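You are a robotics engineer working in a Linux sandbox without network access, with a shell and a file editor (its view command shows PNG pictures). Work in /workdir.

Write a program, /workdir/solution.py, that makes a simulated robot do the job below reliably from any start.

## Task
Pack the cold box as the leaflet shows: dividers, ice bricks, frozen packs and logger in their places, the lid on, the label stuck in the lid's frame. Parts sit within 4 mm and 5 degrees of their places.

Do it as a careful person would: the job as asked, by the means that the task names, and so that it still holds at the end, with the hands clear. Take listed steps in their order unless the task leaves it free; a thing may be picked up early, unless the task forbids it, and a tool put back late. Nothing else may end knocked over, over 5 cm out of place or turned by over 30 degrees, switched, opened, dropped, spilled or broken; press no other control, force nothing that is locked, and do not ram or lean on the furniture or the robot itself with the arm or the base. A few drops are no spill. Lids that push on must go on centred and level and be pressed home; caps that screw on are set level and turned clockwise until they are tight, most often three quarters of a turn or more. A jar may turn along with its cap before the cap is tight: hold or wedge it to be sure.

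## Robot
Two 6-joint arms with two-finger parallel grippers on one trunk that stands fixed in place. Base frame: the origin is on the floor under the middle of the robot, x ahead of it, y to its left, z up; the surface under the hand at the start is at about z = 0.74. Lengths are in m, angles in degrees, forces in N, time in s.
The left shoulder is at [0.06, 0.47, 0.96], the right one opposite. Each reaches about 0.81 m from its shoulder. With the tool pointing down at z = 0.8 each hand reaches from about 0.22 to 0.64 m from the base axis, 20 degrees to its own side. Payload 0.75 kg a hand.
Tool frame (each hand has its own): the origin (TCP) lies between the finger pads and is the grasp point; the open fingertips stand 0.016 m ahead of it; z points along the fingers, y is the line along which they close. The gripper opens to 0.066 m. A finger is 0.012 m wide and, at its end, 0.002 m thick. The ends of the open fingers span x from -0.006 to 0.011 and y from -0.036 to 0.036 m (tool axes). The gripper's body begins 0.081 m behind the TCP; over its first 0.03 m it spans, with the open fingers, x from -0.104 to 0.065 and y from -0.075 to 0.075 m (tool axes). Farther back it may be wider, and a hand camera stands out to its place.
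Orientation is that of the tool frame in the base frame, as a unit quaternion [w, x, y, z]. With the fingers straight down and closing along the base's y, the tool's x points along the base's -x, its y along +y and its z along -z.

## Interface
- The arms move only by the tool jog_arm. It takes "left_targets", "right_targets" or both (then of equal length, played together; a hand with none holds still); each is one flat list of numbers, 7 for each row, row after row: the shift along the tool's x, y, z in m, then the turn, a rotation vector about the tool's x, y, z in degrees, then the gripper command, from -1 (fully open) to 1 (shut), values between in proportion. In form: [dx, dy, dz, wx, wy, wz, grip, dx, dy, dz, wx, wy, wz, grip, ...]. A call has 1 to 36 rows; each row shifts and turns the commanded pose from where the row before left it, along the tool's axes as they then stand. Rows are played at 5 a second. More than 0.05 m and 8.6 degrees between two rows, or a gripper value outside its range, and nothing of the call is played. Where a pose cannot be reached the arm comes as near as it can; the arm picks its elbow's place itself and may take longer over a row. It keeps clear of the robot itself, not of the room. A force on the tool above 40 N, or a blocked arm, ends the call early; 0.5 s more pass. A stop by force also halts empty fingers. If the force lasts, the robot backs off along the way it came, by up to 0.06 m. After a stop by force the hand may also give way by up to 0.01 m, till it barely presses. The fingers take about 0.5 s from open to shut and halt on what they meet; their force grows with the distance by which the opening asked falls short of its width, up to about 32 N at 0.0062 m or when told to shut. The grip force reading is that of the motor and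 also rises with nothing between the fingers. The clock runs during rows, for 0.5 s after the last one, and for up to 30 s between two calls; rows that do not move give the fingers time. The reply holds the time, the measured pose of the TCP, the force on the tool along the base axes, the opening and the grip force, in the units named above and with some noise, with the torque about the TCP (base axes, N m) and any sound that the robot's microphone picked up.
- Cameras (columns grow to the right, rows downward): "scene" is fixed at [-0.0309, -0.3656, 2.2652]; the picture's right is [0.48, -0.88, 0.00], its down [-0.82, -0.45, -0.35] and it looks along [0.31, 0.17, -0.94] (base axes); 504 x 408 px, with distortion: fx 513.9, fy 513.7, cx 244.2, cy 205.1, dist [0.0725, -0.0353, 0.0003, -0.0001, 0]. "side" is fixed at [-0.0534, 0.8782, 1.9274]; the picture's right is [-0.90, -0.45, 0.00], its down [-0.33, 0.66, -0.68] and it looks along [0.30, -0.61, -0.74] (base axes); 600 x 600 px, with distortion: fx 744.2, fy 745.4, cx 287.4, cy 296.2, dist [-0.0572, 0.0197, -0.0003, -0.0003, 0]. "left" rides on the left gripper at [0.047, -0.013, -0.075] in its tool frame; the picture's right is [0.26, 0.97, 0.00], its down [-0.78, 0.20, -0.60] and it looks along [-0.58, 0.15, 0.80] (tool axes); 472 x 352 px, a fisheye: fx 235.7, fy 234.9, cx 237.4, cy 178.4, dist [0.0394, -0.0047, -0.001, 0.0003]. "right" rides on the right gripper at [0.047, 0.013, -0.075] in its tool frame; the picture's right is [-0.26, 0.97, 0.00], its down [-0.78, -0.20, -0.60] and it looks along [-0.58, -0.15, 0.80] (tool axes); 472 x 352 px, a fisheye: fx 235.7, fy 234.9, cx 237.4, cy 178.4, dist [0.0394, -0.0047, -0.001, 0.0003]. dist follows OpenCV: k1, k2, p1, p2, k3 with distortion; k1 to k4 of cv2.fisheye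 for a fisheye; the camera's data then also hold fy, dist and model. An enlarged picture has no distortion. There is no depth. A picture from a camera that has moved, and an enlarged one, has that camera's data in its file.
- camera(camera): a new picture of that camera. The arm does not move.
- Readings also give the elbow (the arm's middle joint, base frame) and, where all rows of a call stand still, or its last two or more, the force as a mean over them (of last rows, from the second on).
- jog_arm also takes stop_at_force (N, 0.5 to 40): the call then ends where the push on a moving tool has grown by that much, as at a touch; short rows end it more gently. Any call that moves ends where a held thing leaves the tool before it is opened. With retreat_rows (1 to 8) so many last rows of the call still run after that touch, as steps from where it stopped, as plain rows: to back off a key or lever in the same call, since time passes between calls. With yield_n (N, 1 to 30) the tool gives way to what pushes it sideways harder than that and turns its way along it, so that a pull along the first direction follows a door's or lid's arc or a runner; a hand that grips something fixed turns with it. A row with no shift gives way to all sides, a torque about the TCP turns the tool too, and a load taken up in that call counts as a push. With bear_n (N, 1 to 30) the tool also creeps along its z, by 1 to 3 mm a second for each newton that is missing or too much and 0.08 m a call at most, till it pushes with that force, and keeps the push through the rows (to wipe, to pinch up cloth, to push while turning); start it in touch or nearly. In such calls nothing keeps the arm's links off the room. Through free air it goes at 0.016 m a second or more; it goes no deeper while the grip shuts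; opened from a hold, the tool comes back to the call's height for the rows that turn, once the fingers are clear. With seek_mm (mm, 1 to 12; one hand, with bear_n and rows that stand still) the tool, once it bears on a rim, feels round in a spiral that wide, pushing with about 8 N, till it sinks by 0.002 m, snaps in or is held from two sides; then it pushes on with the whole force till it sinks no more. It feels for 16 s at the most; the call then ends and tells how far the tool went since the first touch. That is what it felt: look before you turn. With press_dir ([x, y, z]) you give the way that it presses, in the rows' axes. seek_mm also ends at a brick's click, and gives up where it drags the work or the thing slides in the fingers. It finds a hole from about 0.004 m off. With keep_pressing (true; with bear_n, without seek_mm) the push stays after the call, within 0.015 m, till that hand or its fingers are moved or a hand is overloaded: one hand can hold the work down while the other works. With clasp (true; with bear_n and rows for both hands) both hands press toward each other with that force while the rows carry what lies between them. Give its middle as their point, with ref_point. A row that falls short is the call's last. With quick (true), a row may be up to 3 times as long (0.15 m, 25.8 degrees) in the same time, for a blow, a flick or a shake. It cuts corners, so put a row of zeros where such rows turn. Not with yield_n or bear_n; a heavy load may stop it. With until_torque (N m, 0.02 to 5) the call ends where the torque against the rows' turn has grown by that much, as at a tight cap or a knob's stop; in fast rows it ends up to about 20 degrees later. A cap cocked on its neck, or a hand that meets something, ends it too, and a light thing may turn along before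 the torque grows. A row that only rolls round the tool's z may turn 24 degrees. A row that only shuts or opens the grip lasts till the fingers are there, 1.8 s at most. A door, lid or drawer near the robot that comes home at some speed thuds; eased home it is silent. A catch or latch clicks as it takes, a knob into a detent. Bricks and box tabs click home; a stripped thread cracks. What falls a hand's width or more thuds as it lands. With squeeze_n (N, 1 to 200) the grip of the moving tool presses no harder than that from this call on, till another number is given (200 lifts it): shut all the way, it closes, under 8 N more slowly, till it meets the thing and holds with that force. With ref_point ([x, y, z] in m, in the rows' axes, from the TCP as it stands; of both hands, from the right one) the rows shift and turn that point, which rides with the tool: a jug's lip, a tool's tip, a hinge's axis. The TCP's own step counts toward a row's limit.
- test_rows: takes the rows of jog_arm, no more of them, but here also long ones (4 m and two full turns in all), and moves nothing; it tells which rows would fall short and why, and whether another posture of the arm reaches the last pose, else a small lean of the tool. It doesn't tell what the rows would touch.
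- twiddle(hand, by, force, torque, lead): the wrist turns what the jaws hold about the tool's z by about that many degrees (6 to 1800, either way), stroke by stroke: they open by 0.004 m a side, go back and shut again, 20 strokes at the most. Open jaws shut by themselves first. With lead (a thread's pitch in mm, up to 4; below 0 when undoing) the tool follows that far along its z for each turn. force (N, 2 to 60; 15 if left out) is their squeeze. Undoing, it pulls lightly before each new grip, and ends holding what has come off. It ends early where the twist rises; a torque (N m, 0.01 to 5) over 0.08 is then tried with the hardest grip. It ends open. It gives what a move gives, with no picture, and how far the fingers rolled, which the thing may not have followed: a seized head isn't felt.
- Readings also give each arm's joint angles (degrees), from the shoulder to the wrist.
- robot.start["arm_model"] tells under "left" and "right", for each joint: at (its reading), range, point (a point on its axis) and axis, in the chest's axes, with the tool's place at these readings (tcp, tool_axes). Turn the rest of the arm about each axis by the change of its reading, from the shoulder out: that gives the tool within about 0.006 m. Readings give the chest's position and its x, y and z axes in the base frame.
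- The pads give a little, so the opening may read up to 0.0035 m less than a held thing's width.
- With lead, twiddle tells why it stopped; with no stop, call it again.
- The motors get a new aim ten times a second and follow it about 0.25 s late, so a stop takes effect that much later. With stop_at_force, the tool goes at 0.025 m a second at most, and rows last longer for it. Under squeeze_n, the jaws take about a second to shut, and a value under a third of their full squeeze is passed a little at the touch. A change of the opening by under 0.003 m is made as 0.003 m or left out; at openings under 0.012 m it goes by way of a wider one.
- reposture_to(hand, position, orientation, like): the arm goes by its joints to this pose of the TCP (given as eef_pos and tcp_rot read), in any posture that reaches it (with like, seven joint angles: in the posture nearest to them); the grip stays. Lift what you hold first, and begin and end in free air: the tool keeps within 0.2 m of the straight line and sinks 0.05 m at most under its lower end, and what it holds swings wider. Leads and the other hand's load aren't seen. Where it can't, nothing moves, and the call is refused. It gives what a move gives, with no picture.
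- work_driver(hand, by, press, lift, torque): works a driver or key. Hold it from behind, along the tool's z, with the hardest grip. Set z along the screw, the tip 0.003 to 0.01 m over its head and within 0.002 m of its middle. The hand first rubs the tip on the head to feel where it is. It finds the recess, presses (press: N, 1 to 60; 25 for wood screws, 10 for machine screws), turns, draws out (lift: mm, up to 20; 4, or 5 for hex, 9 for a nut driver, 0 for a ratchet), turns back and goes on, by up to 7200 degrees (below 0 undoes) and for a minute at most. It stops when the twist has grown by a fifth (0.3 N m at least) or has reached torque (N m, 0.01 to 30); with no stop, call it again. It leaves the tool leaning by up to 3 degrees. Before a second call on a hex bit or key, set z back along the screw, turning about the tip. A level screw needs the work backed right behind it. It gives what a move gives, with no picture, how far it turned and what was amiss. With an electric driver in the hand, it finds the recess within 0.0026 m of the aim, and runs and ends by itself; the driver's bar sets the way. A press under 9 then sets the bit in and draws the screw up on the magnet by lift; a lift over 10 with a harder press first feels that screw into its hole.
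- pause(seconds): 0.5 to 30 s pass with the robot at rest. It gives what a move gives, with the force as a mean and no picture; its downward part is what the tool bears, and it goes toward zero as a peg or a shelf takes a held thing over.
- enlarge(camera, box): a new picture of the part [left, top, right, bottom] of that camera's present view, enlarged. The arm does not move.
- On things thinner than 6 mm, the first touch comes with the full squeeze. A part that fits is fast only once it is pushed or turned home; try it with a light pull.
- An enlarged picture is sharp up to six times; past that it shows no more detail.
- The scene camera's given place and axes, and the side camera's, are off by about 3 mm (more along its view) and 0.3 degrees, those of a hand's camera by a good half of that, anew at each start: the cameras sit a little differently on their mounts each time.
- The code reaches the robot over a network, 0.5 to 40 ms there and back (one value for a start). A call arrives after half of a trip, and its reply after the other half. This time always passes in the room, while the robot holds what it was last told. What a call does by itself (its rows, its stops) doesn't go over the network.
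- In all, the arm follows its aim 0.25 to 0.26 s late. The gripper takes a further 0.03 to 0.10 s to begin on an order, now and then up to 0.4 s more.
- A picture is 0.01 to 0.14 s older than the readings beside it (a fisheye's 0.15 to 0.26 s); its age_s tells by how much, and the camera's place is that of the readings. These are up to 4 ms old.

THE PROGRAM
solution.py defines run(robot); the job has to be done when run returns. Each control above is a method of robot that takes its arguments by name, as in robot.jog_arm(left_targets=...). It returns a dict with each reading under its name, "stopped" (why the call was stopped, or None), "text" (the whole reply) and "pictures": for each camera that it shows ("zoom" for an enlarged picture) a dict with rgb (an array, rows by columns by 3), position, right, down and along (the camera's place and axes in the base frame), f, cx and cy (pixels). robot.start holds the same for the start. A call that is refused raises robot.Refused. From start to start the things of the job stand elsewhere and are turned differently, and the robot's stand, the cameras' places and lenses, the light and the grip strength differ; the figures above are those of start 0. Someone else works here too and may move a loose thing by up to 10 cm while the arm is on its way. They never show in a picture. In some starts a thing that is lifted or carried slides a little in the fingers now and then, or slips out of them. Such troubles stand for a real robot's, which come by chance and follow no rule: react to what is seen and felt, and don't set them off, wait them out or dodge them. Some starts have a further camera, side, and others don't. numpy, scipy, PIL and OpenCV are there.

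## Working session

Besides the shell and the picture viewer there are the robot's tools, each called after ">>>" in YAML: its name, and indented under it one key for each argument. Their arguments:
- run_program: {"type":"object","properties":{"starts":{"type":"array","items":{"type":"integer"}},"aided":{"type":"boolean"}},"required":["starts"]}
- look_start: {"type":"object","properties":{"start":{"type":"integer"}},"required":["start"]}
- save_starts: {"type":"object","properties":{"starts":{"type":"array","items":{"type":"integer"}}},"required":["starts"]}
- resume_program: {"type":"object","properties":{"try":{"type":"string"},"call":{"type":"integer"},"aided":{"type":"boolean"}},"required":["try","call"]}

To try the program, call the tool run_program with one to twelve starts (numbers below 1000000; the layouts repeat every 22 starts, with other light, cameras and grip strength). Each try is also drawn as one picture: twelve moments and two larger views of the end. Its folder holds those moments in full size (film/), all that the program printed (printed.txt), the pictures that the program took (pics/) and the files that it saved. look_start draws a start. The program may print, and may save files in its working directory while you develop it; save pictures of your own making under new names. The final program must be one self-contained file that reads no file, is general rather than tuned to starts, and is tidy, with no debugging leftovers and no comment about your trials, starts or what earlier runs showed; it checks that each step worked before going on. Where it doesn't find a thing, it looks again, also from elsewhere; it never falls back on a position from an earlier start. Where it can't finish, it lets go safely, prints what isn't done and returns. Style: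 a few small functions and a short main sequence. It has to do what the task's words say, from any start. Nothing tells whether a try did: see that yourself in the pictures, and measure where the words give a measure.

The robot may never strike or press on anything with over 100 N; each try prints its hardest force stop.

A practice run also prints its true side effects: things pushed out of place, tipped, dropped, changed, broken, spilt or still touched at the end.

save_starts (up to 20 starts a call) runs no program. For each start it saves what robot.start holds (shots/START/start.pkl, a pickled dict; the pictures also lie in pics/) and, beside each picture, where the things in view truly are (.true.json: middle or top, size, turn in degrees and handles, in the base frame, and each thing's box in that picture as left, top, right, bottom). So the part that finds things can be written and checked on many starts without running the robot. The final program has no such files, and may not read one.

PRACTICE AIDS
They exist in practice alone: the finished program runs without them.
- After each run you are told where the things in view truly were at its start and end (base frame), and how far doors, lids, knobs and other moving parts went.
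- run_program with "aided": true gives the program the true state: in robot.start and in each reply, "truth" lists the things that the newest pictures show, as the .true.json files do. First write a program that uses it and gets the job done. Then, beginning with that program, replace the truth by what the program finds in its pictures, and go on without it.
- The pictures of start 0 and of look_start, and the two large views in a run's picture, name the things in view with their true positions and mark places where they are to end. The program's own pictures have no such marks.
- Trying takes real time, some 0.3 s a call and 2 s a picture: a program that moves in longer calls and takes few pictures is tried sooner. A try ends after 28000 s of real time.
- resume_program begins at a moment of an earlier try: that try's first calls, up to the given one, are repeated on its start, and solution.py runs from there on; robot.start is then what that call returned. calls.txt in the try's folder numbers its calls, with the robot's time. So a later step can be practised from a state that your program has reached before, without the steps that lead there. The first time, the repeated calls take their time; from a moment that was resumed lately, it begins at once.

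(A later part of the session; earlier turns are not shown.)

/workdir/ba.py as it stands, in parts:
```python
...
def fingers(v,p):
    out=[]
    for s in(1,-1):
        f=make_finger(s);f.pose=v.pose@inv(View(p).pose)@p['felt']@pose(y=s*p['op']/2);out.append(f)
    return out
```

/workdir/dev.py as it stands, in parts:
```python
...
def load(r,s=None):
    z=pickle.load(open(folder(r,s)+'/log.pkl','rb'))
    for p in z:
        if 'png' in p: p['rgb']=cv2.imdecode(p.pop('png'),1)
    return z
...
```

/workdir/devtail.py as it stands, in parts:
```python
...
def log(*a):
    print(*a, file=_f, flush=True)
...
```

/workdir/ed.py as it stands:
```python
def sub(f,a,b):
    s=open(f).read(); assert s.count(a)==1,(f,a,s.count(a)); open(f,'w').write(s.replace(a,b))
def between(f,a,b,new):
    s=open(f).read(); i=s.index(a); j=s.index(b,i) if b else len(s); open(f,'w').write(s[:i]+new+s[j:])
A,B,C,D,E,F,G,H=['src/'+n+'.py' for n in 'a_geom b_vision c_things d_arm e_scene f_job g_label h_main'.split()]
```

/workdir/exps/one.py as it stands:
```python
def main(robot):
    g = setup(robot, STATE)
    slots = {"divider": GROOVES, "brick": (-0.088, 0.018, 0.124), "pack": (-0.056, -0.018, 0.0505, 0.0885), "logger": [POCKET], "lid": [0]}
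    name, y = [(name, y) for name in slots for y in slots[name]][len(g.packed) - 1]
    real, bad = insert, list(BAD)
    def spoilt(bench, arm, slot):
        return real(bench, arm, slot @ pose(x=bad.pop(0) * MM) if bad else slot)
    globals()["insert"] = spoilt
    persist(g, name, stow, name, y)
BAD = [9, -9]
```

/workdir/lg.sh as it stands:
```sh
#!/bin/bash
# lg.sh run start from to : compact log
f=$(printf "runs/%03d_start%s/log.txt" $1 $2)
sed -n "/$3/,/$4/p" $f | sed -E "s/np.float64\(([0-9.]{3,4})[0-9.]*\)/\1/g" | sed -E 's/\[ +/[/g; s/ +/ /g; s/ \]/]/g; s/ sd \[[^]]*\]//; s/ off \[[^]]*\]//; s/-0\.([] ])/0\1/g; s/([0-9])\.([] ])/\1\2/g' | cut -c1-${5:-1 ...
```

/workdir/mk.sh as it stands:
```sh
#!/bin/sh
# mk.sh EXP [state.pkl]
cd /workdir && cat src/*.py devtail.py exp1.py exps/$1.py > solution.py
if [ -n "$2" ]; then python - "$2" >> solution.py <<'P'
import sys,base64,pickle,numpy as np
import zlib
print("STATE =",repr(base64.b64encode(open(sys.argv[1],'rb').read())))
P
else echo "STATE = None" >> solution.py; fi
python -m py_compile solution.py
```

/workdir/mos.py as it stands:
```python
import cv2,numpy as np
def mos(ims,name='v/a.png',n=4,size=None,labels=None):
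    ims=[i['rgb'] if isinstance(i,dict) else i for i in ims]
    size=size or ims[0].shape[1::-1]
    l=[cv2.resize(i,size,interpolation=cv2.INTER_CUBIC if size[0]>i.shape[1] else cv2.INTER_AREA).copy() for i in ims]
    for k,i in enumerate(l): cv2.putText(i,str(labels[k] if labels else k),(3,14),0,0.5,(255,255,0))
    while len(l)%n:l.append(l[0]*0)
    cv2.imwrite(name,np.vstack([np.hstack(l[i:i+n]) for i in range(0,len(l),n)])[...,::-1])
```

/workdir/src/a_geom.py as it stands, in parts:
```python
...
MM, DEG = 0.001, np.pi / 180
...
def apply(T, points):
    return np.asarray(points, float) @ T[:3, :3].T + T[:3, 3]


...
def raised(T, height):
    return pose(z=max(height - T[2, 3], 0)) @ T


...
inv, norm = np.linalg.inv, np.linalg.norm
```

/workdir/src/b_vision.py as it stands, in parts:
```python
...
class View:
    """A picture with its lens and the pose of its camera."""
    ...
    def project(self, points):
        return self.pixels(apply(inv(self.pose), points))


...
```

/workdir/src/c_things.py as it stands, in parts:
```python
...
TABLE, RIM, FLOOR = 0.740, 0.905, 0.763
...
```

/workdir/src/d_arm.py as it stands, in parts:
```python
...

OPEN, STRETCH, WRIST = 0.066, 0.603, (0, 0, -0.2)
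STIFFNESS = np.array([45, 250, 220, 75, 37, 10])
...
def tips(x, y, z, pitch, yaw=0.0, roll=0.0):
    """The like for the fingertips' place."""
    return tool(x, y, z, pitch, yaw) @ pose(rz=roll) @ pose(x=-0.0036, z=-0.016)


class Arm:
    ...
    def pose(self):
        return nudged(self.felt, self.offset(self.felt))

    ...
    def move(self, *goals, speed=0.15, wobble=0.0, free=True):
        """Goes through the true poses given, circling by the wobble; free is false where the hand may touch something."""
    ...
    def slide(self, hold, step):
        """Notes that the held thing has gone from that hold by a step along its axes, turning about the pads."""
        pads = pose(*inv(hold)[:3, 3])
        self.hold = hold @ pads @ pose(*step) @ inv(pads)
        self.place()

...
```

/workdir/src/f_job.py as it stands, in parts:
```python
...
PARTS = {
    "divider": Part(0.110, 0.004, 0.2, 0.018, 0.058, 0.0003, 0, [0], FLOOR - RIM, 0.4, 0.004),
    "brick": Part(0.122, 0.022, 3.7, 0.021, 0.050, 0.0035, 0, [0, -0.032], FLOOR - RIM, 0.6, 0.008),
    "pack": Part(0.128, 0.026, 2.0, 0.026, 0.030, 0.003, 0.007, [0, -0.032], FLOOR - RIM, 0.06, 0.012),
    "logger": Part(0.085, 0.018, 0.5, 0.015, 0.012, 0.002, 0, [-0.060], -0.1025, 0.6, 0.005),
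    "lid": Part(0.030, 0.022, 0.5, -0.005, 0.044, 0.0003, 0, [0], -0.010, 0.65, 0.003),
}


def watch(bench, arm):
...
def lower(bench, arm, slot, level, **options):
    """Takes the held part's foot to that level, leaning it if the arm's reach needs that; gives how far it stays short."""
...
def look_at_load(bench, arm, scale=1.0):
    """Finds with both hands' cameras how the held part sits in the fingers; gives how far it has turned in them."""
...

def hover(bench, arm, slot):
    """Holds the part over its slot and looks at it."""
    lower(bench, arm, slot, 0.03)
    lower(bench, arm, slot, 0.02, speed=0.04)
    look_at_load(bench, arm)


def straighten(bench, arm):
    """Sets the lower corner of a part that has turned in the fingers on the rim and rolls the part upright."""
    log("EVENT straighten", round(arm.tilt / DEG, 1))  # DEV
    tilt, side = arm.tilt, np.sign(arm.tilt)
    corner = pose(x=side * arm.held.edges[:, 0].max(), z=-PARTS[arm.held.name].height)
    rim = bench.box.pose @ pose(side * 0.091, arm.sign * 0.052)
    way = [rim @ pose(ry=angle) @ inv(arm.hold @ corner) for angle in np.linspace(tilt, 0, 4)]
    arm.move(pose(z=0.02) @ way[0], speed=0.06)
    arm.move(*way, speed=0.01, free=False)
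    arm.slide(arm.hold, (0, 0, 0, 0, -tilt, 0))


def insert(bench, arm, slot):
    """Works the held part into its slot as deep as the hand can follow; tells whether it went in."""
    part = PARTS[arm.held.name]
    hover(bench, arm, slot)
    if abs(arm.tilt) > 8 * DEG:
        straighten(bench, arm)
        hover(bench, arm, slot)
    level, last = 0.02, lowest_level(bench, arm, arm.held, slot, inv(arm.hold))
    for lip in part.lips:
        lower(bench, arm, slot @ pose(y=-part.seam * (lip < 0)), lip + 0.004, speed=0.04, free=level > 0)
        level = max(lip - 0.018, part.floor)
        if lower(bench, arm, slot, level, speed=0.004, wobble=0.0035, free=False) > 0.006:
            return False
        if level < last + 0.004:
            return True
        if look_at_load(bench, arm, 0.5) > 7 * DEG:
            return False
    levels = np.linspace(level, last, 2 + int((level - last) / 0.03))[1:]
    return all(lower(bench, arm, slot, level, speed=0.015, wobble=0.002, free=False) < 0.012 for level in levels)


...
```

```bash
cd /workdir && cat > lq.sh <<'P'
#!/bin/bash
./lg.sh $1 $2 "$3" "$4" 125 | grep -v "^ loc\|shipping\|^ mv\|^ grip" | sed -E 's/ box \[.*(# [0-9]+)$/ \1/'
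P
chmod +x lq.sh; ./lq.sh 30 42 "## pack" zzz
```

```text
## pack -0.018
 plan -0.107 left 1 [0 25 0 -0.118 0.003 0.008 0.01]
 see l 0.35 [0.3 -1.1 0.1 -0.1 0 0.4] # 0
 TRUE [0.397, 0.287, 0.808] -88.0 90 [0.744, 0.872] est-true [-0.5 -3.8 0.1] rot [-0.1 0 -0.2]
 in hand [0.29 0 -0.041 0 -0.214 0]
 lower 0.03 lean 7.3 foot [0.9 -0.1 26.9 -7 0 0.3]
 lower 0.02 lean 6.2 foot [1.9 0.4 15.5 -6.1 0.3 0.1]
 see r 0.59 [-0.5 -0.2 0.5 -0.2 -1 0] # 1
 see l 0.16 [-0.9 -0.8 -0.2 -0.3 -0.8 0] # 2
 TRUE [0.424, -0.022, 0.986] -89.0 87 [0.921, 1.051] est-true [-0.4 -2.4 -0.6] rot [-6.1 -0.6 0.2]
 lower 0.004 lean 4.8 foot [1.3 1 3.8 -4.7 -0.2 0.4]
 lower -0.018 lean 2.8 foot [3.2 -0.5 -18.2 -2.8 -0.1 0.1]
 see r 0.23 [0.1 0.1 1.2 0 1.2 -0.1] # 3
 see l 0.13 [0.4 -0.9 1.7 0.2 1.4 -0.3] # 4
 TRUE [0.434, -0.026, 0.954] 8.0 92 [0.869, 1.039] est-true [-12.9 -3.5 -2.2] rot [-2.6 1.2 -0.3]
EVENT wider look
 seek -40 0.2 35.0 [-6.6 0 -12.5 0 -40.5 0]
 seek -32 0.33 55.0 [-10.8 0 2.7 0.2 -26.2 0]
 seek -24 0.66 109.0 [-9.5 -0.1 0.7 0 -18.8 0.1]
 seek -16 0.64 105.0 [-8.8 -0.1 0.8 0 -18.3 0.2]
 seek -8 0.63 104.0 [-7.9 0 1.1 -0.1 -17.5 0.2]
 seek 0 0.32 52.0 [4.3 0 5.5 -0.4 -4.8 -0.1]
 seek 8 0.22 36.0 [3.8 0 -0.1 0.1 5 -0.1]
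 seek 16 0.31 50.0 [5.3 0 -11.5 0.1 19.1 0.1]
 seek 24 0.19 29.0 [3.7 0 -4.6 0.1 27.6 0]
 seek 32 0.25 37.0 [6.2 0 -6.9 0.1 33.8 0]
 seek 40 0.25 38.0 [7.3 0 -7.9 0.1 34.8 0]
 see r 0.65 [-0.1 0 0 0 0 0] # 5
 see l 0.08 [0 0.4 0.1 0.1 0.1 0] # 6
 TRUE [0.434, -0.026, 0.954] 8.0 92 [0.869, 1.039] est-true [-0.8 -2.1 0.2] rot [-2.7 -18.8 0.7]
RETRY
 lower 0.03 lean 11.8 foot [-3 5.6 21.8 -11 0.4 0]
 lower 0.02 lean 11.8 foot [-0.5 -0.5 15.6 -11.9 0.2 0]
 see r 0.66 [1.4 -0.1 -1.3 0 0 0.1] # 7
 see l 0.19 [1.4 0.6 -1 -0.1 0.1 0.4] # 8
 TRUE [0.401, -0.012, 0.982] -92.0 83 [0.916, 1.047] est-true [-0.3 -1.9 -0.4] rot [-11.9 0.4 0.3]
EVENT straighten -19.4
 lower 0.03 lean 5.2 foot [-1.9 -0.2 35.8 -5.3 0 -0.1]
 lower 0.02 lean 4.0 foot [0.2 1.9 16.9 -3.5 0.1 0]
 see r 0.27 [-1.8 0 -5.4 0 -3.9 0] # 9
 see l 0.25 [-2.3 0.8 -6.2 0.6 -4.3 0.4] # 10
 TRUE [0.417, -0.021, 0.989] 6.0 92 [0.904, 1.075] est-true [-14.7 -1 -8.7] rot [-3 -4.2 0.7]
EVENT wider look
 seek -40 0.25 41.0 [-9.6 0 1.7 0 -35.5 0]
 seek -32 0.64 107.0 [-5.3 0 -1.4 -0.1 -20.5 0.1]
 seek -24 0.62 105.0 [-4.8 0 -1.2 -0.1 -20 0.1]
 seek -16 0.61 103.0 [-4.3 0 -1 -0.1 -19.6 0.1]
 seek -8 0.3 50.0 [-2.3 0 -4.9 0.1 -8 0]
 seek 0 0.3 51.0 [1.8 0 -7 0.1 0 0]
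 seek 8 0.31 52.0 [3.3 0 -6.9 0 1.5 0]
 seek 16 0.21 35.0 [3.1 0 -11.5 0 14.3 0]
 seek 24 0.2 30.0 [2.3 0 9.6 0 25.3 0]
 seek 32 0.18 28.0 [4.5 0 -4.8 0 30.9 0]
 seek 40 0.2 29.0 [3.1 0 -9.7 0.1 40 0]
 see r 0.65 [0.3 0 0.2 0 0.3 0] # 11
 see l 0.12 [0.5 0.1 0 0 0.4 0] # 12
 TRUE [0.417, -0.021, 0.989] 6.0 92 [0.904, 1.075] est-true [-0.2 -2.1 0.3] rot [-3.6 -20 0.9]
 lower 0.004 lean 11.5 foot [1.3 -0.8 1.3 -11.7 0 -0.1]
 lower -0.018 lean 9.5 foot [18.3 2.9 -10.6 -10.8 -1.6 1.6]
RETRY
 lower 0.03 lean 11.8 foot [-15 17.2 42 -12.2 -0.5 0.1]
 lower 0.02 lean 11.8 foot [-8.4 11.1 13.4 -11.6 0.1 -0.3]
 see r 0.63 [2 -0.2 -1.8 -0.1 5.5 0.1] # 13
 see l 0.13 [1.4 -0.5 -1.4 0.3 5.2 0] # 14
 TRUE [0.399, -0.009, 0.979] -135.0 82 [0.905, 1.053] est-true [-0.5 -0.9 -0.2] rot [-11.3 5.4 -1]
EVENT straighten -14.8
 lower 0.03 lean 7.8 foot [0.8 0.1 32.6 -7.8 0 0]
 lower 0.02 lean 6.8 foot [0.4 -0.6 10.7 -6.2 0.4 0.2]
 see r 0.27 [2.8 0 -3 0 -1.4 0] # 15
 see l 0.17 [3.4 0.1 -3.5 0.2 -0.7 -0.1] # 16
 TRUE [0.426, -0.028, 0.982] -11.0 87 [0.903, 1.061] est-true [-9.8 -2.3 -5.3] rot [-5.9 -0.5 0.3]
EVENT wider look
 seek -40 0.22 38.0 [-6.1 0 -13.1 -0.2 -38.9 0]
 seek -32 0.33 55.0 [-7.6 0 0.4 0 -25.4 0]
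 seek -24 0.62 105.0 [-2.1 0 -0.4 -0.5 -13.9 0.1]
 seek -16 0.65 110.0 [-1.6 0 -0.3 -0.6 -13.5 0.1]
 seek -8 0.64 107.0 [-1.1 0 -0.3 -0.6 -13.1 0.1]
 seek 0 0.28 47.0 [3.2 0 -6.3 0.1 4.7 -0.1]
 seek 8 0.22 34.0 [0.4 0 11.1 0.1 8.5 0]
 seek 16 0.27 45.0 [3.3 0 -9.5 0.1 14.6 0]
 seek 24 0.25 43.0 [4.7 0 -11.9 0.1 19.9 0]
 seek 32 0.21 31.0 [6.1 0 8.2 -0.1 32.8 0]
 seek 40 0.15 22.0 [7.7 0 -0.5 0.1 41.8 0]
 see r 0.67 [0.3 -0.1 0.2 0 0.1 0] # 17
 see l 0.09 [0.2 -0.3 0 0 0.2 0.1] # 18
 TRUE [0.426, -0.028, 0.982] -11.0 88 [0.903, 1.061] est-true [-0.6 -3.1 -0.3] rot [-6.6 -13 1.2]
 lower 0.004 lean 10.8 foot [0.5 0.5 12.6 -11.1 0 0]
 lower -0.018 lean 8.8 foot [-0.5 4.5 -26.3 -7.8 0.5 0.3]
 see r 0.65 [-0.2 -0.2 0.1 -0.1 -0.6 0] # 19
 see l 0.18 [-0.4 -0.5 0.1 -0.6 -0.7 -0.2] # 20
 TRUE [0.412, -0.019, 0.942] -105.0 86 [0.876, 1.008] est-true [-1.1 -2.9 -0.1] rot [-8.6 0 0.2]
 lower -0.028 lean 10.0 foot [2.4 -1.8 -29.4 -10.5 -0.2 -0.1]
 lower -0.05 lean 7.3 foot [0.8 -2.2 -50.7 -7.3 -0.1 0.2]
 see r 0.62 [-0.2 -0.1 0.7 -0.1 -0.7 0] # 21
 see l 0.29 [0.2 -0.8 1.8 -0.6 -0.7 -0.9] # 22
 TRUE [0.413, -0.026, 0.918] -87.0 87 [0.853, 0.982] est-true [-0.5 -5.3 1.5] rot [-7.7 -1.1 -0.7]
 lower -0.074 lean 6.0 foot [-2 -4 -74.5 -6.3 -0.2 -0.3]
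 lower -0.097 lean 4.5 foot [1.2 -2.6 -98.5 -4.5 -0.2 0]
 lower -0.121 lean 3.2 foot [2.2 -2.1 -122.1 -3.3 -0.1 0.2]
 in hand [-7.728 -1.982 1.265 -1.884 -14.873 -0.29]
 see r 0.71 [0.2 0.2 8.4 -0.1 0.1 -0.1] # 23
 see l 0.3 [0.3 -0.5 8.9 0.1 -0.2 -0.7] # 24
 TRUE [0.414, -0.027, 0.827] 90.0 90 [0.763, 0.891] est-true [-2.4 -5.3 8.9] rot [0.1 -0.2 -0.7]
 SEAT pack [0.71 0.3] [0.3 -0.5 8.9 0.1 -0.2 -0.7]
SAVE pack2 679.0
```

```bash
cd /workdir && ./lg.sh 30 42 "## pack" zzz 140 | grep -A3 straighten; grep -n "jog_arm" runs/030_start42/calls.txt | sed -n '/ 59[0-9]\.. s/,/ 61[0-9]\.. s/p' | tr '\n' ' '; ls runs/030_start42/film
```

```text
EVENT straighten -19.4
 mv l 594.3 [0.356 0.033 1.065] miss [-0.7 2.1 4.5 -0.1 -0.4 -0.1] F [9.4 -16.7 3.7] 0.025
 mv l 605.1 [0.399 0.031 1.027] miss [-0.7 -0.4 4.9 -0.4 0 -0.1] F [-12.9 16.5 -9.5] 0.025
 mv l 607.5 [0.402 -0.024 1.057] miss [-1.9 -0.1 5.8 0 0 -0.1] F [-5.2 9.5 -4] 0.025
--
EVENT straighten -14.8
 mv l 628.0 [0.367 0.033 1.054] miss [-0.4 1.8 -5 -0.1 0.1 -0.2] F [9.2 -16.9 3.5] 0.025
 mv l 635.5 [0.401 0.03 1.025] miss [0.5 -1.3 1.8 0.1 0.3 -0.2] F [-11.2 16.7 -10.3] 0.025
 mv l 637.7 [0.417 -0.025 1.055] miss [0.7 0.3 2.6 -0.1 0 0] F [-5.6 10.2 -4.2] 0.025
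279:279 590.9 s jog_arm 282:282 594.3 s jog_arm 283:283 602.2 s jog_arm 284:284 605.1 s jog_arm 285:285 607.5 s jog_arm 286:286 609.1 s jog_arm 292:292 614.0 s jog_arm 00_0s.png
01_28s.png
02_60s.png
03_93s.png
04_122s.png
05_164s.png
06_218s.png
07_273s.png
08_355s.png
09_441s.png
10_548s.png
11_680s.png
```

```bash
cd /workdir && python - <<'P'
from ed import *
sub(D, "pads = pose(*inv(hold)[:3, 3])", "pads = pose(*apply(inv(hold), TIPS))")
sub(D, "turning about the pads.", "turning about the fingertips.")
sub(D, "OPEN, STRETCH, WRIST = 0.066, 0.603, (0, 0, -0.2)", "OPEN, STRETCH, WRIST, TIPS = 0.066, 0.603, (0, 0, -0.2), np.array([0.0036, 0, 0.016])")
sub(D, "pose(x=-0.0036, z=-0.016)", "pose(*-TIPS)")
between(F, "def hover", "    level, last = 0.02", '''def straighten(bench, arm):
    """Sets the lower corner of a part that has turned in the fingers on the box's side wall and rolls the part upright."""
    log("EVENT straighten", round(arm.tilt / DEG, 1))  # DEV
    part, tilt = PARTS[arm.held.name], arm.tilt
    x = np.sign(tilt) * arm.held.edges[:, 0].max()
    rim, corner = bench.box.pose @ pose(x, 0.149 * arm.sign - part.seam, -0.005), arm.hold @ pose(x, z=-part.height)
    way = [rim @ pose(ry=angle) @ inv(corner) for angle in np.linspace(tilt, 0, 4)]
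    over = pose(z=0.03) @ way[0]
    arm.move(raised(arm.pose, over[2, 3]), over, speed=0.06)
    arm.move(*way, speed=0.015, free=False)
    arm.slide(arm.hold, (0, 0, 0, 0, -tilt, 0))


def hover(bench, arm, slot):
    """Holds the part over its slot and sees to it that it sits straight in the fingers."""
    for _ in range(3):
        if abs(arm.tilt) > ASKEW:
            straighten(bench, arm)
        lower(bench, arm, slot, 0.03)
        lower(bench, arm, slot, 0.02, speed=0.04)
        look_at_load(bench, arm)
        if abs(arm.tilt) < ASKEW:
            break


def insert(bench, arm, slot):
    """Works the held part into its slot as deep as the hand can follow; tells whether it went in."""
    part = PARTS[arm.held.name]
    hover(bench, arm, slot)
''')
sub(F, "look_at_load(bench, arm, 0.5) > 7 * DEG", "look_at_load(bench, arm, 0.5) > ASKEW")
sub(F, '''0.65, 0.003),
}
''', '''0.65, 0.003),
}
ASKEW = 7 * DEG
''')
P
./mk.sh one runs/029_start42/pack3.pkl
```

```text
(no output)
```

>>> resume_program:
  try: "029_start42"
  call: 259
  aided: true

```text
start 42: the program ran to its end; ended at 716 s after 74 calls; force stops 0; side effects: none; picture: runs/031_start42/film.png
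truly, at the start (base frame, m): card divider middle [0.406, -0.227, 0.799], turned -93.0 degrees; card divider middle [0.404, -0.267, 0.799], turned -93.0 degrees; card divider middle [0.402, -0.307, 0.799], turned -93.0 degrees; card divider middle [0.401, -0.346, 0.799], turned -93.0 degrees; card divider middle [0.399, -0.386, 0.799], turned -93.0 degrees; card divider middle [0.397, -0.426, 0.799], turned -93.0 degrees; ice brick middle [0.604, 0.326, 0.805], turned -77.0 degrees; ice brick middle [0.618, 0.269, 0.805], turned -77.0 degrees; ice brick middle [0.631, 0.213, 0.805], turned -77.0 degrees; frozen portion pack middle [0.399, 0.416, 0.808], turned -87.0 degrees; frozen portion pack middle [0.398, 0.352, 0.808], turned -87.0 degrees; frozen portion pack middle [0.397, 0.288, 0.808], turned -87.0 degrees; frozen portion pack middle [0.397, 0.224, 0.808], turned -87.0 degrees; temperature logger middle [0.631, -0.229, 0.782], turned -62.0 degrees; cold box lid middle [0.65, -0.02, 0.765], turned -93.0 degrees; shipping label middle [0.606, -0.446, 0.815], turned -55.0 degrees
truly, at the end (base frame, m): card divider middle [0.41, -0.087, 0.818], turned -90.0 degrees; card divider middle [0.412, 0.095, 0.818], turned -90.0 degrees; card divider middle [0.411, 0.056, 0.818], turned -90.0 degrees; card divider middle [0.41, 0.019, 0.818], turned -90.0 degrees; card divider middle [0.411, -0.011, 0.818], turned -90.0 degrees; card divider middle [0.411, -0.049, 0.818], turned -90.0 degrees; ice brick middle [0.411, 0.005, 0.824], turned -90.0 degrees; ice brick middle [0.413, 0.112, 0.824], turned -90.0 degrees; ice brick middle [0.409, -0.102, 0.824], turned -90.0 degrees; frozen portion pack middle [0.399, 0.415, 0.808], turned -98.0 degrees; frozen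 portion pack middle [0.41, -0.029, 0.827], turned -86.0 degrees; frozen portion pack middle [0.463, 0.288, 0.808], turned -149.0 degrees; frozen portion pack middle [0.413, -0.067, 0.827], turned -85.0 degrees; temperature logger middle [0.631, -0.229, 0.782], turned -62.0 degrees; cold box lid middle [0.65, -0.02, 0.765], turned -93.0 degrees; shipping label middle [0.606, -0.446, 0.815], turned -55.0 degrees
Trouble: the left arm was stopped
Trouble: the left arm was stopped
Trouble: the left arm was stopped
```

```bash
cd /workdir && ./lq.sh 31 42 "## pack" zzz | grep -v "seek\|see l\|lower 0.03"; sed -i 's/^BAD = .*/BAD = []/' exps/one.py; ./mk.sh one runs/029_start41/pack1.pkl
```

```text
## pack -0.018
 plan -0.107 left 1 [0 25 0 -0.118 0.003 0.008 0.01]
 TRUE [0.397, 0.287, 0.808] -88.0 90 [0.744, 0.872] est-true [-0.2 -3.8 0.1] rot [-0.2 0 -0.4]
 in hand [-0.195 0 -0.126 0 -0.226 0]
 lower 0.02 lean 6.2 foot [2.1 -0.2 18.8 -6.5 0.2 0.2]
 see r 0.57 [-0.6 -0.2 0.2 -0.1 -0.8 0] # 1
 TRUE [0.424, -0.022, 0.989] -89.0 86 [0.925, 1.054] est-true [-0.9 -2.2 -0.9] rot [-6.1 -0.4 -0.2]
 lower 0.004 lean 4.8 foot [-0.7 2 -5.4 -4 0.3 -0.1]
 lower -0.018 lean 2.8 foot [0.6 -2.4 -15.8 -2.9 -0.3 -0.3]
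 see r 0.55 [0.1 0 0.8 -0.1 -6.5 0.2] # 3
 TRUE [0.427, -0.028, 0.955] 3.0 91 [0.878, 1.033] est-true [-0.5 -2.1 -1] rot [-2.8 -6.8 -0.4]
 lower -0.028 lean 6.0 foot [-4.9 -6.6 -22.4 -6.6 -0.3 -0.7]
 lower -0.05 lean 3.0 foot [-12.8 -12.2 -45.5 -3.7 0.1 -1.4]
 see r 0.2 [-0.2 0 -1.1 0 0.7 0] # 5
 TRUE [0.431, -0.035, 0.932] 6.0 92 [0.833, 1.031] est-true [-25.9 -3.3 -10.6] rot [-3.3 0.6 -1.5]
EVENT wider look
 see r 0.51 [0 0 0.1 0 0 0] # 7
 TRUE [0.431, -0.035, 0.932] 6.0 92 [0.833, 1.031] est-true [0.4 -3.2 2.8] rot [-3.3 -43.3 0.2]
RETRY
EVENT straighten -50.4
EVENT left hand out of reach, approached as far as the arm can: row 2 (row 2: joint 5 at its end (1 is at the shoulder); shor
STOP left None [-11.091 -156.687 3.503 -1.783 -48.402 3.992] [36.5, 45.3, 0.0, 26.1, 21.4, 126.0, 44.9]
EVENT the left arm was stopped # 9 # 10
 T {'name': 'cold box lid', 'centre': [0.65, -0.02, 0.765], 'size': [0.318, 0.2, 0.05], 'yaw': -93.0, 'tilt': 0, 'foot_top_z'
EVENT left hand out of reach, approached as far as the arm can: row 1 (row 1: joint 5 at its end (1 is at the shoulder); shor
STOP left None [-10.766 147.639 -138.136 2.063 -48.368 3.089] [36.5, 42.9, 0.0, 28.9, 21.3, 125.3, 45.0]
EVENT the left arm was stopped # 11 # 12
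 T {'name': 'cold box lid', 'centre': [0.65, -0.02, 0.765], 'size': [0.318, 0.2, 0.05], 'yaw': -93.0, 'tilt': 0, 'foot_top_z'
EVENT left hand out of reach, approached as far as the arm can: row 1 (row 1: joint 5 at its end (1 is at the shoulder); shor
STOP left None [-9.966 146.939 -138.536 1.832 -48.484 3.043] [36.5, 42.9, 0.0, 28.8, 21.3, 125.6, 45.0]
EVENT the left arm was stopped # 13 # 14
 T {'name': 'cold box lid', 'centre': [0.65, -0.02, 0.765], 'size': [0.318, 0.2, 0.05], 'yaw': -93.0, 'tilt': 0, 'foot_top_z'
## pack -0.018
survey pack [402.8 276.4 872 0 0 -0.1] [0.254 0.637 0.609] [69 156 143] # 15
survey pack [404 342.4 872 0 0 1.6] [0.466] [132] # 16
 plan -0.122 left 1 [0 30 0 -0.124 0.002 0 0.151]
 see r 0.76 None # 17
 TRUE [0.398, 0.351, 0.808] -97.0 90 [0.744, 0.872] est-true [0.4 0.9 -0.1] rot [0.7 0 1.4]
 in hand [2.42 0 0.52 0 -0.278 0]
 lower 0.02 lean 2.8 foot [0.9 0.7 12.4 -2.1 0.2 -0.1]
 see r 0.63 [1.7 -0.1 0.3 -0.1 0 0] # 19
 TRUE [0.413, -0.028, 0.984] -63.0 90 [0.919, 1.048] est-true [0.8 -1 -1.8] rot [-2.1 0.4 0.1]
 lower 0.004 lean 0.5 foot [0.6 -1.9 2.1 -0.5 -0.1 0.1]
 lower -0.018 lean 0.0 foot [-1.7 3.5 -21.3 0.7 0.3 0.1]
 see r 0.58 [-0.3 0 0.6 -0.1 -1.6 0] # 21
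 TRUE [0.409, -0.028, 0.949] 61.0 93 [0.883, 1.016] est-true [0.9 -0.3 -1.4] rot [0.8 -1.3 0.1]
 lower -0.028 lean 0.0 foot [-0.8 -0.7 -27.3 0.1 0 -0.3]
 lower -0.05 lean 0.0 foot [-1.2 -0.1 -51.7 0.1 0 0.2]
 see r 0.6 [-0.5 0 0.4 0 -1.2 0.1] # 23
 TRUE [0.409, -0.031, 0.919] 57.0 93 [0.852, 0.986] est-true [0.9 -1 -0.9] rot [-0.2 -1.1 0.2]
 lower -0.075 lean 0.0 foot [-0.8 -0.4 -77.3 -0.2 -0.2 0.1]
 lower -0.099 lean 0.0 foot [-0.7 -0.3 -96.3 -0.2 -0.2 0.3]
 lower -0.124 lean 0.0 foot [-0.5 -0.4 -121.8 -0.1 -0.1 0]
 in hand [3.278 -0.664 1.82 -0.33 -2.517 0.184]
 see r 0.6 [-0.4 0 0.4 0 0.2 -0.1] # 25
 TRUE [0.41, -0.029, 0.827] -86.0 90 [0.763, 0.891] est-true [-0.1 0.5 -1] rot [1.6 0.5 -0.2]
 SEAT pack [0.6 0.61] [-0.8 1.6 -1.1 1.6 0.5 -0.2]
SAVE pack2 715.6
```

>>> resume_program:
  try: "029_start41"
  call: 304
  aided: true

```text
start 41: the program ran to its end; ended at 745 s after 45 calls; force stops 0; side effects: none; picture: runs/032_start41/film.png
truly, at the start (base frame, m): card divider middle [0.412, -0.216, 0.799], turned -91.0 degrees; card divider middle [0.412, -0.256, 0.799], turned -91.0 degrees; card divider middle [0.411, -0.296, 0.799], turned -91.0 degrees; card divider middle [0.411, -0.336, 0.799], turned -91.0 degrees; card divider middle [0.41, -0.376, 0.799], turned -91.0 degrees; card divider middle [0.41, -0.416, 0.799], turned -91.0 degrees; ice brick middle [0.677, 0.31, 0.805], turned -127.0 degrees; ice brick middle [0.642, 0.263, 0.805], turned -127.0 degrees; ice brick middle [0.607, 0.217, 0.805], turned -127.0 degrees; frozen portion pack middle [0.403, 0.391, 0.808], turned -89.0 degrees; frozen portion pack middle [0.4, 0.327, 0.808], turned -89.0 degrees; frozen portion pack middle [0.397, 0.263, 0.808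], turned -89.0 degrees; frozen portion pack middle [0.395, 0.199, 0.808], turned -89.0 degrees; temperature logger middle [0.577, -0.209, 0.782], turned -81.0 degrees; cold box lid middle [0.651, -0.015, 0.765], turned -90.0 degrees; shipping label middle [0.572, -0.371, 0.815], turned -83.0 degrees
truly, at the end (base frame, m): card divider middle [0.41, -0.087, 0.818], turned -90.0 degrees; card divider middle [0.411, 0.095, 0.818], turned -90.0 degrees; card divider middle [0.411, 0.057, 0.818], turned -90.0 degrees; card divider middle [0.411, 0.019, 0.818], turned -90.0 degrees; card divider middle [0.41, -0.049, 0.818], turned -90.0 degrees; card divider middle [0.41, -0.012, 0.818], turned -90.0 degrees; ice brick middle [0.41, -0.101, 0.824], turned -91.0 degrees; ice brick middle [0.412, 0.111, 0.824], turned -90.0 degrees; ice brick middle [0.414, 0.004, 0.824], turned -90.0 degrees; frozen portion pack middle [0.409, -0.066, 0.827], turned -87.0 degrees; frozen portion pack middle [0.41, -0.03, 0.827], turned -87.0 degrees; frozen portion pack middle [0.413, 0.041, 0.827], turned -87.0 degrees; frozen portion pack middle [0.409, 0.078, 0.827], turned -87.0 degrees; temperature logger middle [0.577, -0.209, 0.782], turned -81.0 degrees; cold box lid middle [0.651, -0.015, 0.765], turned -90.0 degrees; shipping label middle [0.572, -0.371, 0.815], turned -83.0 degrees
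```

```bash
cd /workdir && ./lq.sh 32 41 "## pack" zzz | grep -v "seek\|see l\|lower 0.03"; ./mk.sh one runs/029_start38/logger0.pkl
```

```text
## pack 0.088
 plan 0.014 left 0 [0 35 -0.03 -0.115 0.024 0.105 0.002]
 TRUE [0.395, 0.198, 0.808] -90.0 90 [0.744, 0.872] est-true [-0.9 -2.1 0] rot [-0.2 0 -2.5]
 in hand [-0.764 0 -0.342 0 -0.063 0]
 lower 0.02 lean 0.0 foot [-0.3 0.2 20 0 0.3 0.3]
 see r 0.66 [1.7 -0.1 -4.5 -0.1 6.9 0] # 1
 TRUE [0.407, 0.075, 0.985] 161.0 93 [0.909, 1.061] est-true [-1.2 -1.6 0.2] rot [-0.7 8.3 0.5]
EVENT straighten 8.0
 lower 0.02 lean 0.0 foot [0.6 0.4 21.2 -0.1 0 0.1]
 see r 0.31 [1.9 0 -6.1 0 -1.8 0] # 3
 TRUE [0.399, 0.077, 0.981] 166.0 94 [0.895, 1.068] est-true [16.2 -2.4 2.9] rot [-0.4 -2 -0.5]
EVENT wider look
 see r 0.66 [0.6 0 0 0 0.7 0] # 5
 TRUE [0.399, 0.077, 0.981] 166.0 94 [0.894, 1.067] est-true [-1.7 -2.3 -1] rot [-0.6 19.2 0.1]
EVENT straighten 19.1
 lower 0.02 lean 0.0 foot [-0.6 -0.2 22.4 0 -0.2 0]
 see r 0.26 [1 0 -0.8 0 -1.7 0] # 7
 TRUE [0.386, 0.078, 0.979] 168.0 95 [0.884, 1.074] est-true [26.7 -3.4 12.5] rot [-0.7 -2.4 -0.6]
EVENT wider look
 see r 0.72 [0.1 0 -0.1 0 0.2 0] # 9
 TRUE [0.386, 0.078, 0.978] 168.0 95 [0.884, 1.073] est-true [-1.9 -3.7 0.2] rot [-0.6 31.5 0]
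 lower 0.004 lean 0.0 foot [2.6 2.5 6.2 -0.1 -0.1 0.3]
 lower -0.018 lean 0.0 foot [1 2.3 -18.2 0.3 -0.2 0.2]
 see r 0.7 [-1.5 0 0.9 0 0.6 0] # 11
 TRUE [0.41, 0.082, 0.952] 94.0 98 [0.885, 1.018] est-true [-1.1 -4.4 -0.1] rot [0.6 -0.1 -0.1]
 lower -0.028 lean 0.0 foot [0.4 2.1 -28.6 0.2 0.1 0.4]
 lower -0.05 lean 0.0 foot [1.2 -1.5 -49.8 -0.1 -0.1 -0.2]
 see r 0.68 [0.3 -0.1 -0.6 0 2.1 0] # 13
 TRUE [0.411, 0.076, 0.916] 131.0 93 [0.848, 0.984] est-true [-0.6 -2.1 1.8] rot [-0.6 1.4 -1.1]
 lower -0.076 lean 0.0 foot [0.7 -2.8 -75.1 -0.1 -0.3 -0.5]
 lower -0.103 lean 0.0 foot [1.3 -3.4 -101.4 -0.2 -0.6 -0.3]
 in hand [7.741 -2.212 -26.74 -1.956 33.434 -0.558]
 see r 0.59 [0.5 0.1 8.1 0 0 0] # 15
 TRUE [0.409, 0.078, 0.827] -87.0 90 [0.763, 0.891] est-true [2.5 -2.8 8] rot [0 0 -0.1]
 SEAT pack [0.59 0.03] [0.7 0.7 8 0 0 -0.2]
SAVE pack0 744.5
```

>>> resume_program:
  try: "029_start38"
  call: 360
  aided: true

```text
start 38: the program ran to its end; ended at 984 s after 97 calls; force stops 0; side effects: none; picture: runs/033_start38/film.png
truly, at the start (base frame, m): card divider middle [0.356, -0.229, 0.799], turned -80.0 degrees; card divider middle [0.363, -0.269, 0.799], turned -80.0 degrees; card divider middle [0.37, -0.308, 0.799], turned -80.0 degrees; card divider middle [0.378, -0.348, 0.799], turned -80.0 degrees; card divider middle [0.385, -0.387, 0.799], turned -80.0 degrees; card divider middle [0.392, -0.426, 0.799], turned -80.0 degrees; ice brick middle [0.643, 0.317, 0.805], turned -104.0 degrees; ice brick middle [0.629, 0.261, 0.805], turned -104.0 degrees; ice brick middle [0.615, 0.204, 0.805], turned -104.0 degrees; frozen portion pack middle [0.368, 0.442, 0.808], turned -88.0 degrees; frozen portion pack middle [0.366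, 0.378, 0.808], turned -88.0 degrees; frozen portion pack middle [0.364, 0.314, 0.808], turned -88.0 degrees; frozen portion pack middle [0.362, 0.25, 0.808], turned -88.0 degrees; temperature logger middle [0.588, -0.211, 0.782], turned -96.0 degrees; cold box lid middle [0.646, -0.012, 0.765], turned -90.0 degrees; shipping label middle [0.548, -0.395, 0.815], turned -87.0 degrees
truly, at the end (base frame, m): card divider middle [0.41, 0.095, 0.818], turned -90.0 degrees; card divider middle [0.41, 0.057, 0.818], turned -90.0 degrees; card divider middle [0.41, 0.017, 0.818], turned -90.0 degrees; card divider middle [0.411, -0.011, 0.818], turned -90.0 degrees; card divider middle [0.411, -0.088, 0.818], turned -90.0 degrees; card divider middle [0.41, -0.049, 0.818], turned -90.0 degrees; ice brick middle [0.412, 0.002, 0.824], turned -90.0 degrees; ice brick middle [0.411, 0.109, 0.824], turned -90.0 degrees; ice brick middle [0.413, -0.101, 0.824], turned -90.0 degrees; frozen portion pack middle [0.411, 0.078, 0.827], turned -94.0 degrees; frozen portion pack middle [0.41, 0.04, 0.827], turned -94.0 degrees; frozen portion pack middle [0.411, -0.029, 0.827], turned -93.0 degrees; frozen portion pack middle [0.412, -0.068, 0.827], turned -113.0 degrees; temperature logger middle [0.41, -0.135, 0.845], turned -90.0 degrees; cold box lid middle [0.485, -0.028, 0.928], turned -76.0 degrees; shipping label middle [0.548, -0.395, 0.815], turned -87.0 degrees
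Trouble: the fingers missed the lid
Trouble: the lid is not down in its place
Trouble: no lid is to be seen
Trouble: no lid is to be seen
Trouble: no lid is to be seen
```

```bash
cd /workdir && ./lq.sh 33 38 "## lid" zzz | grep -v "lower 0.03"
```

```text
## lid 0
 plan 0.054 right 0 [8 30 -0.019 -0.01 0.037 0.027 0.01]
 see r 0.86 [0 -0.3 0.4 0.2 0.2 0] # 0
 TRUE [0.654, -0.013, 0.765] -90.0 0 [0.74, 0.79] est-true [-6.4 1.7 0.4] rot [0.2 0.2 0.3]
EVENT the fingers missed the lid # 1 # 2
 T {'name': 'cold box lid', 'centre': [0.709, -0.009, 0.765], 'size': [0.318, 0.2, 0.05], 'yaw': -91.0, 'tilt': 0, 'foot_top_
## lid 0
survey lid [703.5 -15 770 0 0 -1.5] [1] [526] # 3
 plan 0.178 right 0 [15 35 -0.044 -0.01 0.073 0.114 0.007]
 see l 0.76 None # 4
 see r 0.88 [1.5 -0.2 1 0.1 0 -0.1] # 5
 TRUE [0.708, -0.012, 0.765] -92.0 0 [0.74, 0.79] est-true [2.2 1.4 1] rot [0.1 0 -1.4]
 in hand [0.968 0 -3.038 0 0.394 0]
 lower 0.02 lean 0.0 foot [1.5 0.9 32.6 0.1 -1.9 0.8]
 see l 0.41 [1.3 -0.1 -2.4 -0.1 1.7 -0.5] # 6
 see r 0.16 [0.4 -0.8 -2.4 -0.4 2 -0.6] # 7
 TRUE [0.41, -0.019, 1.018] -90.0 61 [0.899, 1.137] est-true [3.4 5.6 -55.9] rot [0.2 -0.4 0.1]
EVENT wider look
 seek -40 0.31 119.0 [-4.5 -22.3 -50.8 -37.4 1.4 0.3]
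 seek -32 0.32 127.0 [-4.1 -16.8 -46.6 -31.6 1.9 0.4]
 seek -24 0.3 127.0 [-2.4 -9.9 -40.3 -23 1.6 0.2]
 seek -16 0.31 133.0 [-2.4 -9.6 -40.4 -22.6 1.6 0.1]
 seek -8 0.37 164.0 [-0.3 0.2 2.1 -3.9 0.3 0.8]
 seek 0 0.36 162.0 [-2.3 0.6 -3.5 -3.3 0.8 1.1]
 seek 8 0.35 145.0 [0.8 0.5 -13.6 7.4 2.6 0.2]
 seek 16 0.49 142.0 [1.7 -0.2 12.5 11.9 0.4 -0.1]
 seek 24 0.38 51.0 [1.5 -1.1 11.2 16.5 2.3 -0.1]
 seek 32 0.48 124.0 [1.7 -9.7 52.4 34.1 2.3 0.2]
 seek 40 0.47 121.0 [2.2 -9.9 52.3 34.2 2.3 0]
 see l 0.42 [0.3 0 -2.1 0 1 -0.2] # 8
 see r 0.18 [-1.7 -0.2 -2.3 0.3 1.4 -0.5] # 9
 TRUE [0.41, -0.019, 1.018] -90.0 61 [0.899, 1.136] est-true [1.9 6.1 -56.5] rot [0.7 -1.1 -0.1]
 lower 0.004 lean 0.0 foot [-1.7 7.3 22.1 1.4 -1.3 0.8]
EVENT stopped in row 11 (right hand): the held thing left the tool; the commanded pose is now the measured one
STOP right stopped in row 11 (right hand): the held thing left the tool; the commanded pose is now the measured one [-2.88 -2
 in hand [-0.795 -0.234 -5.375 0.279 1.772 -0.537]
PRESS lid
 see r 0.53 None # 10
 proud 0.008141100517153898
 see l 0.56 None # 11
 see l 0.35 [-0.4 0 13.9 0.2 0.5 -0.5] # 12
 see r 0.27 [-1.3 0.5 14.6 0.3 0.6 -0.6] # 13
 TRUE [0.485, -0.028, 0.928] -76.0 0 [0.903, 0.953] est-true [-75.1 14.9 6.6] rot [0.3 0.6 -0.7]
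 SEAT lid [0.35 0.27] [-1.3 0.5 14.6 0.3 0.6 -0.6]
EVENT the lid is not down in its place # 14 # 15
 T {'name': 'cold box lid', 'centre': [0.485, -0.028, 0.928], 'size': [0.318, 0.2, 0.05], 'yaw': -76.0, 'tilt': 0, 'foot_top_
## lid 0
survey lid [341.4 184.4 770 0 0 0] [0.383] [163] # 16
EVENT not seen lid
survey lid [609.2 -154.3 770 0 0 14.3] [0.406] [132] # 17
EVENT not seen lid
survey lid [502 81 770 0 0 -21] [0] [0] # 18
EVENT not seen lid
EVENT no lid is to be seen # 19 # 20
 T {'name': 'cold box lid', 'centre': [0.485, -0.028, 0.928], 'size': [0.318, 0.2, 0.05], 'yaw': -76.0, 'tilt': 0, 'foot_top_
## lid 0
survey lid [341.4 184.5 770 0 0 -0.1] [0.392] [167] # 21
EVENT not seen lid
survey lid [609.2 -154.3 770 0 0 14.3] [0.406] [132] # 22
EVENT not seen lid
survey lid [271 -249 770 0 0 -30] [0] [0] # 23
EVENT not seen lid
EVENT no lid is to be seen # 24 # 25
 T {'name': 'cold box lid', 'centre': [0.485, -0.028, 0.928], 'size': [0.318, 0.2, 0.05], 'yaw': -76.0, 'tilt': 0, 'foot_top_
## lid 0
survey lid [341.4 184.4 770 0 0 -0.1] [0.394] [168] # 26
EVENT not seen lid
survey lid [609.2 -154.3 770 0 0 14.3] [0.406] [132] # 27
EVENT not seen lid
survey lid [271 -249 770 0 0 -30] [0] [0] # 28
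EVENT not seen lid
EVENT no lid is to be seen # 29 # 30
 T {'name': 'cold box lid', 'centre': [0.485, -0.028, 0.928], 'size': [0.318, 0.2, 0.05], 'yaw': -76.0, 'tilt': 0, 'foot_top_
```

```bash
cd /workdir && grep -h "survey lid" runs/029_start23/log.txt | tr -s ' ' | cut -c1-60; for s in 48 25 23 28 31 22 33 35 40; do ./lg.sh 29 $s "## lid" "PRESS" 150 | grep "plan" | tail -1; done; ./lg.sh 33 38 "survey lid" "wider" 150 | grep -A3 "grip r" | head -5; python - <<'P'
from dev import *
ims=[]
z=load(33,38)
pics=[z[1]]+[pickle.load(open(f'shots/{s}/start.pkl','rb'))['pictures']['side' if s!=3 else 'scene'] for s in (0,3) ]
for p in pics:
    v=View(p);im=p['rgb'].copy()
    for x in (0.80,0.85,0.90):
        px=v.project(np.array([(x,y,TABLE) for y in np.linspace(-.3,.3,25)]))
        for q in px: cv2.circle(im,tuple(np.int32(q.round())),1,(255,0,0),-1)
    ims.append(im)
ims.append(z[6]['rgb'])
mos(ims,'v/a.png',n=4,size=(470,420))
P
```

```text
survey lid [670.3 43.9 770. 0. 0. 4.1] [0.994] [529.]
survey lid [719.7 60. 770. 0. 0. 4.4] [0.998] [533.]
 plan 0.045 left 0 [8 30 -0.006 -0.01 0.032 0.023 0.011]
 plan 0.036 right 0 [4 30 -0.019 -0.01 0.023 0.023 0.013]
 plan 0.052 left 0 [8 35 -0.044 -0.01 0.049 0.012 0.018]
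 plan 0.033 right 0 [4 30 -0.019 -0.01 0.023 0.019 0.013]
 plan 0.032 right 0 [4 30 -0.019 -0.01 0.023 0.019 0.013]
 plan 0.02 right 0 [0 30 -0.025 -0.01 0.012 0.018 0.014]
 plan 0.026 left 0 [0 35 -0.013 -0.01 0.009 0.027 0.009]
 plan 0.023 left 0 [0 30 -0.025 -0.01 0.012 0.021 0.011]
 plan 0.028 left 0 [4 35 0 -0.01 0.017 0.021 0.011]
 grip r 0.0267 33.3
 in hand [0.968 0 -3.038 0 0.394 0]
 mv r 854.9 [0.649 -0.104 0.857] miss [-2.1 -1.2 -6.4 -0.4 0.4 0.1] F [-0.2 0.2 -6] 0.0238
 mv r 859.4 [0.353 -0.108 0.99] miss [-0.9 -1.7 2.7 -0.1 -0.6 0] F [6.5 9.2 0.9] 0.0238
--
```

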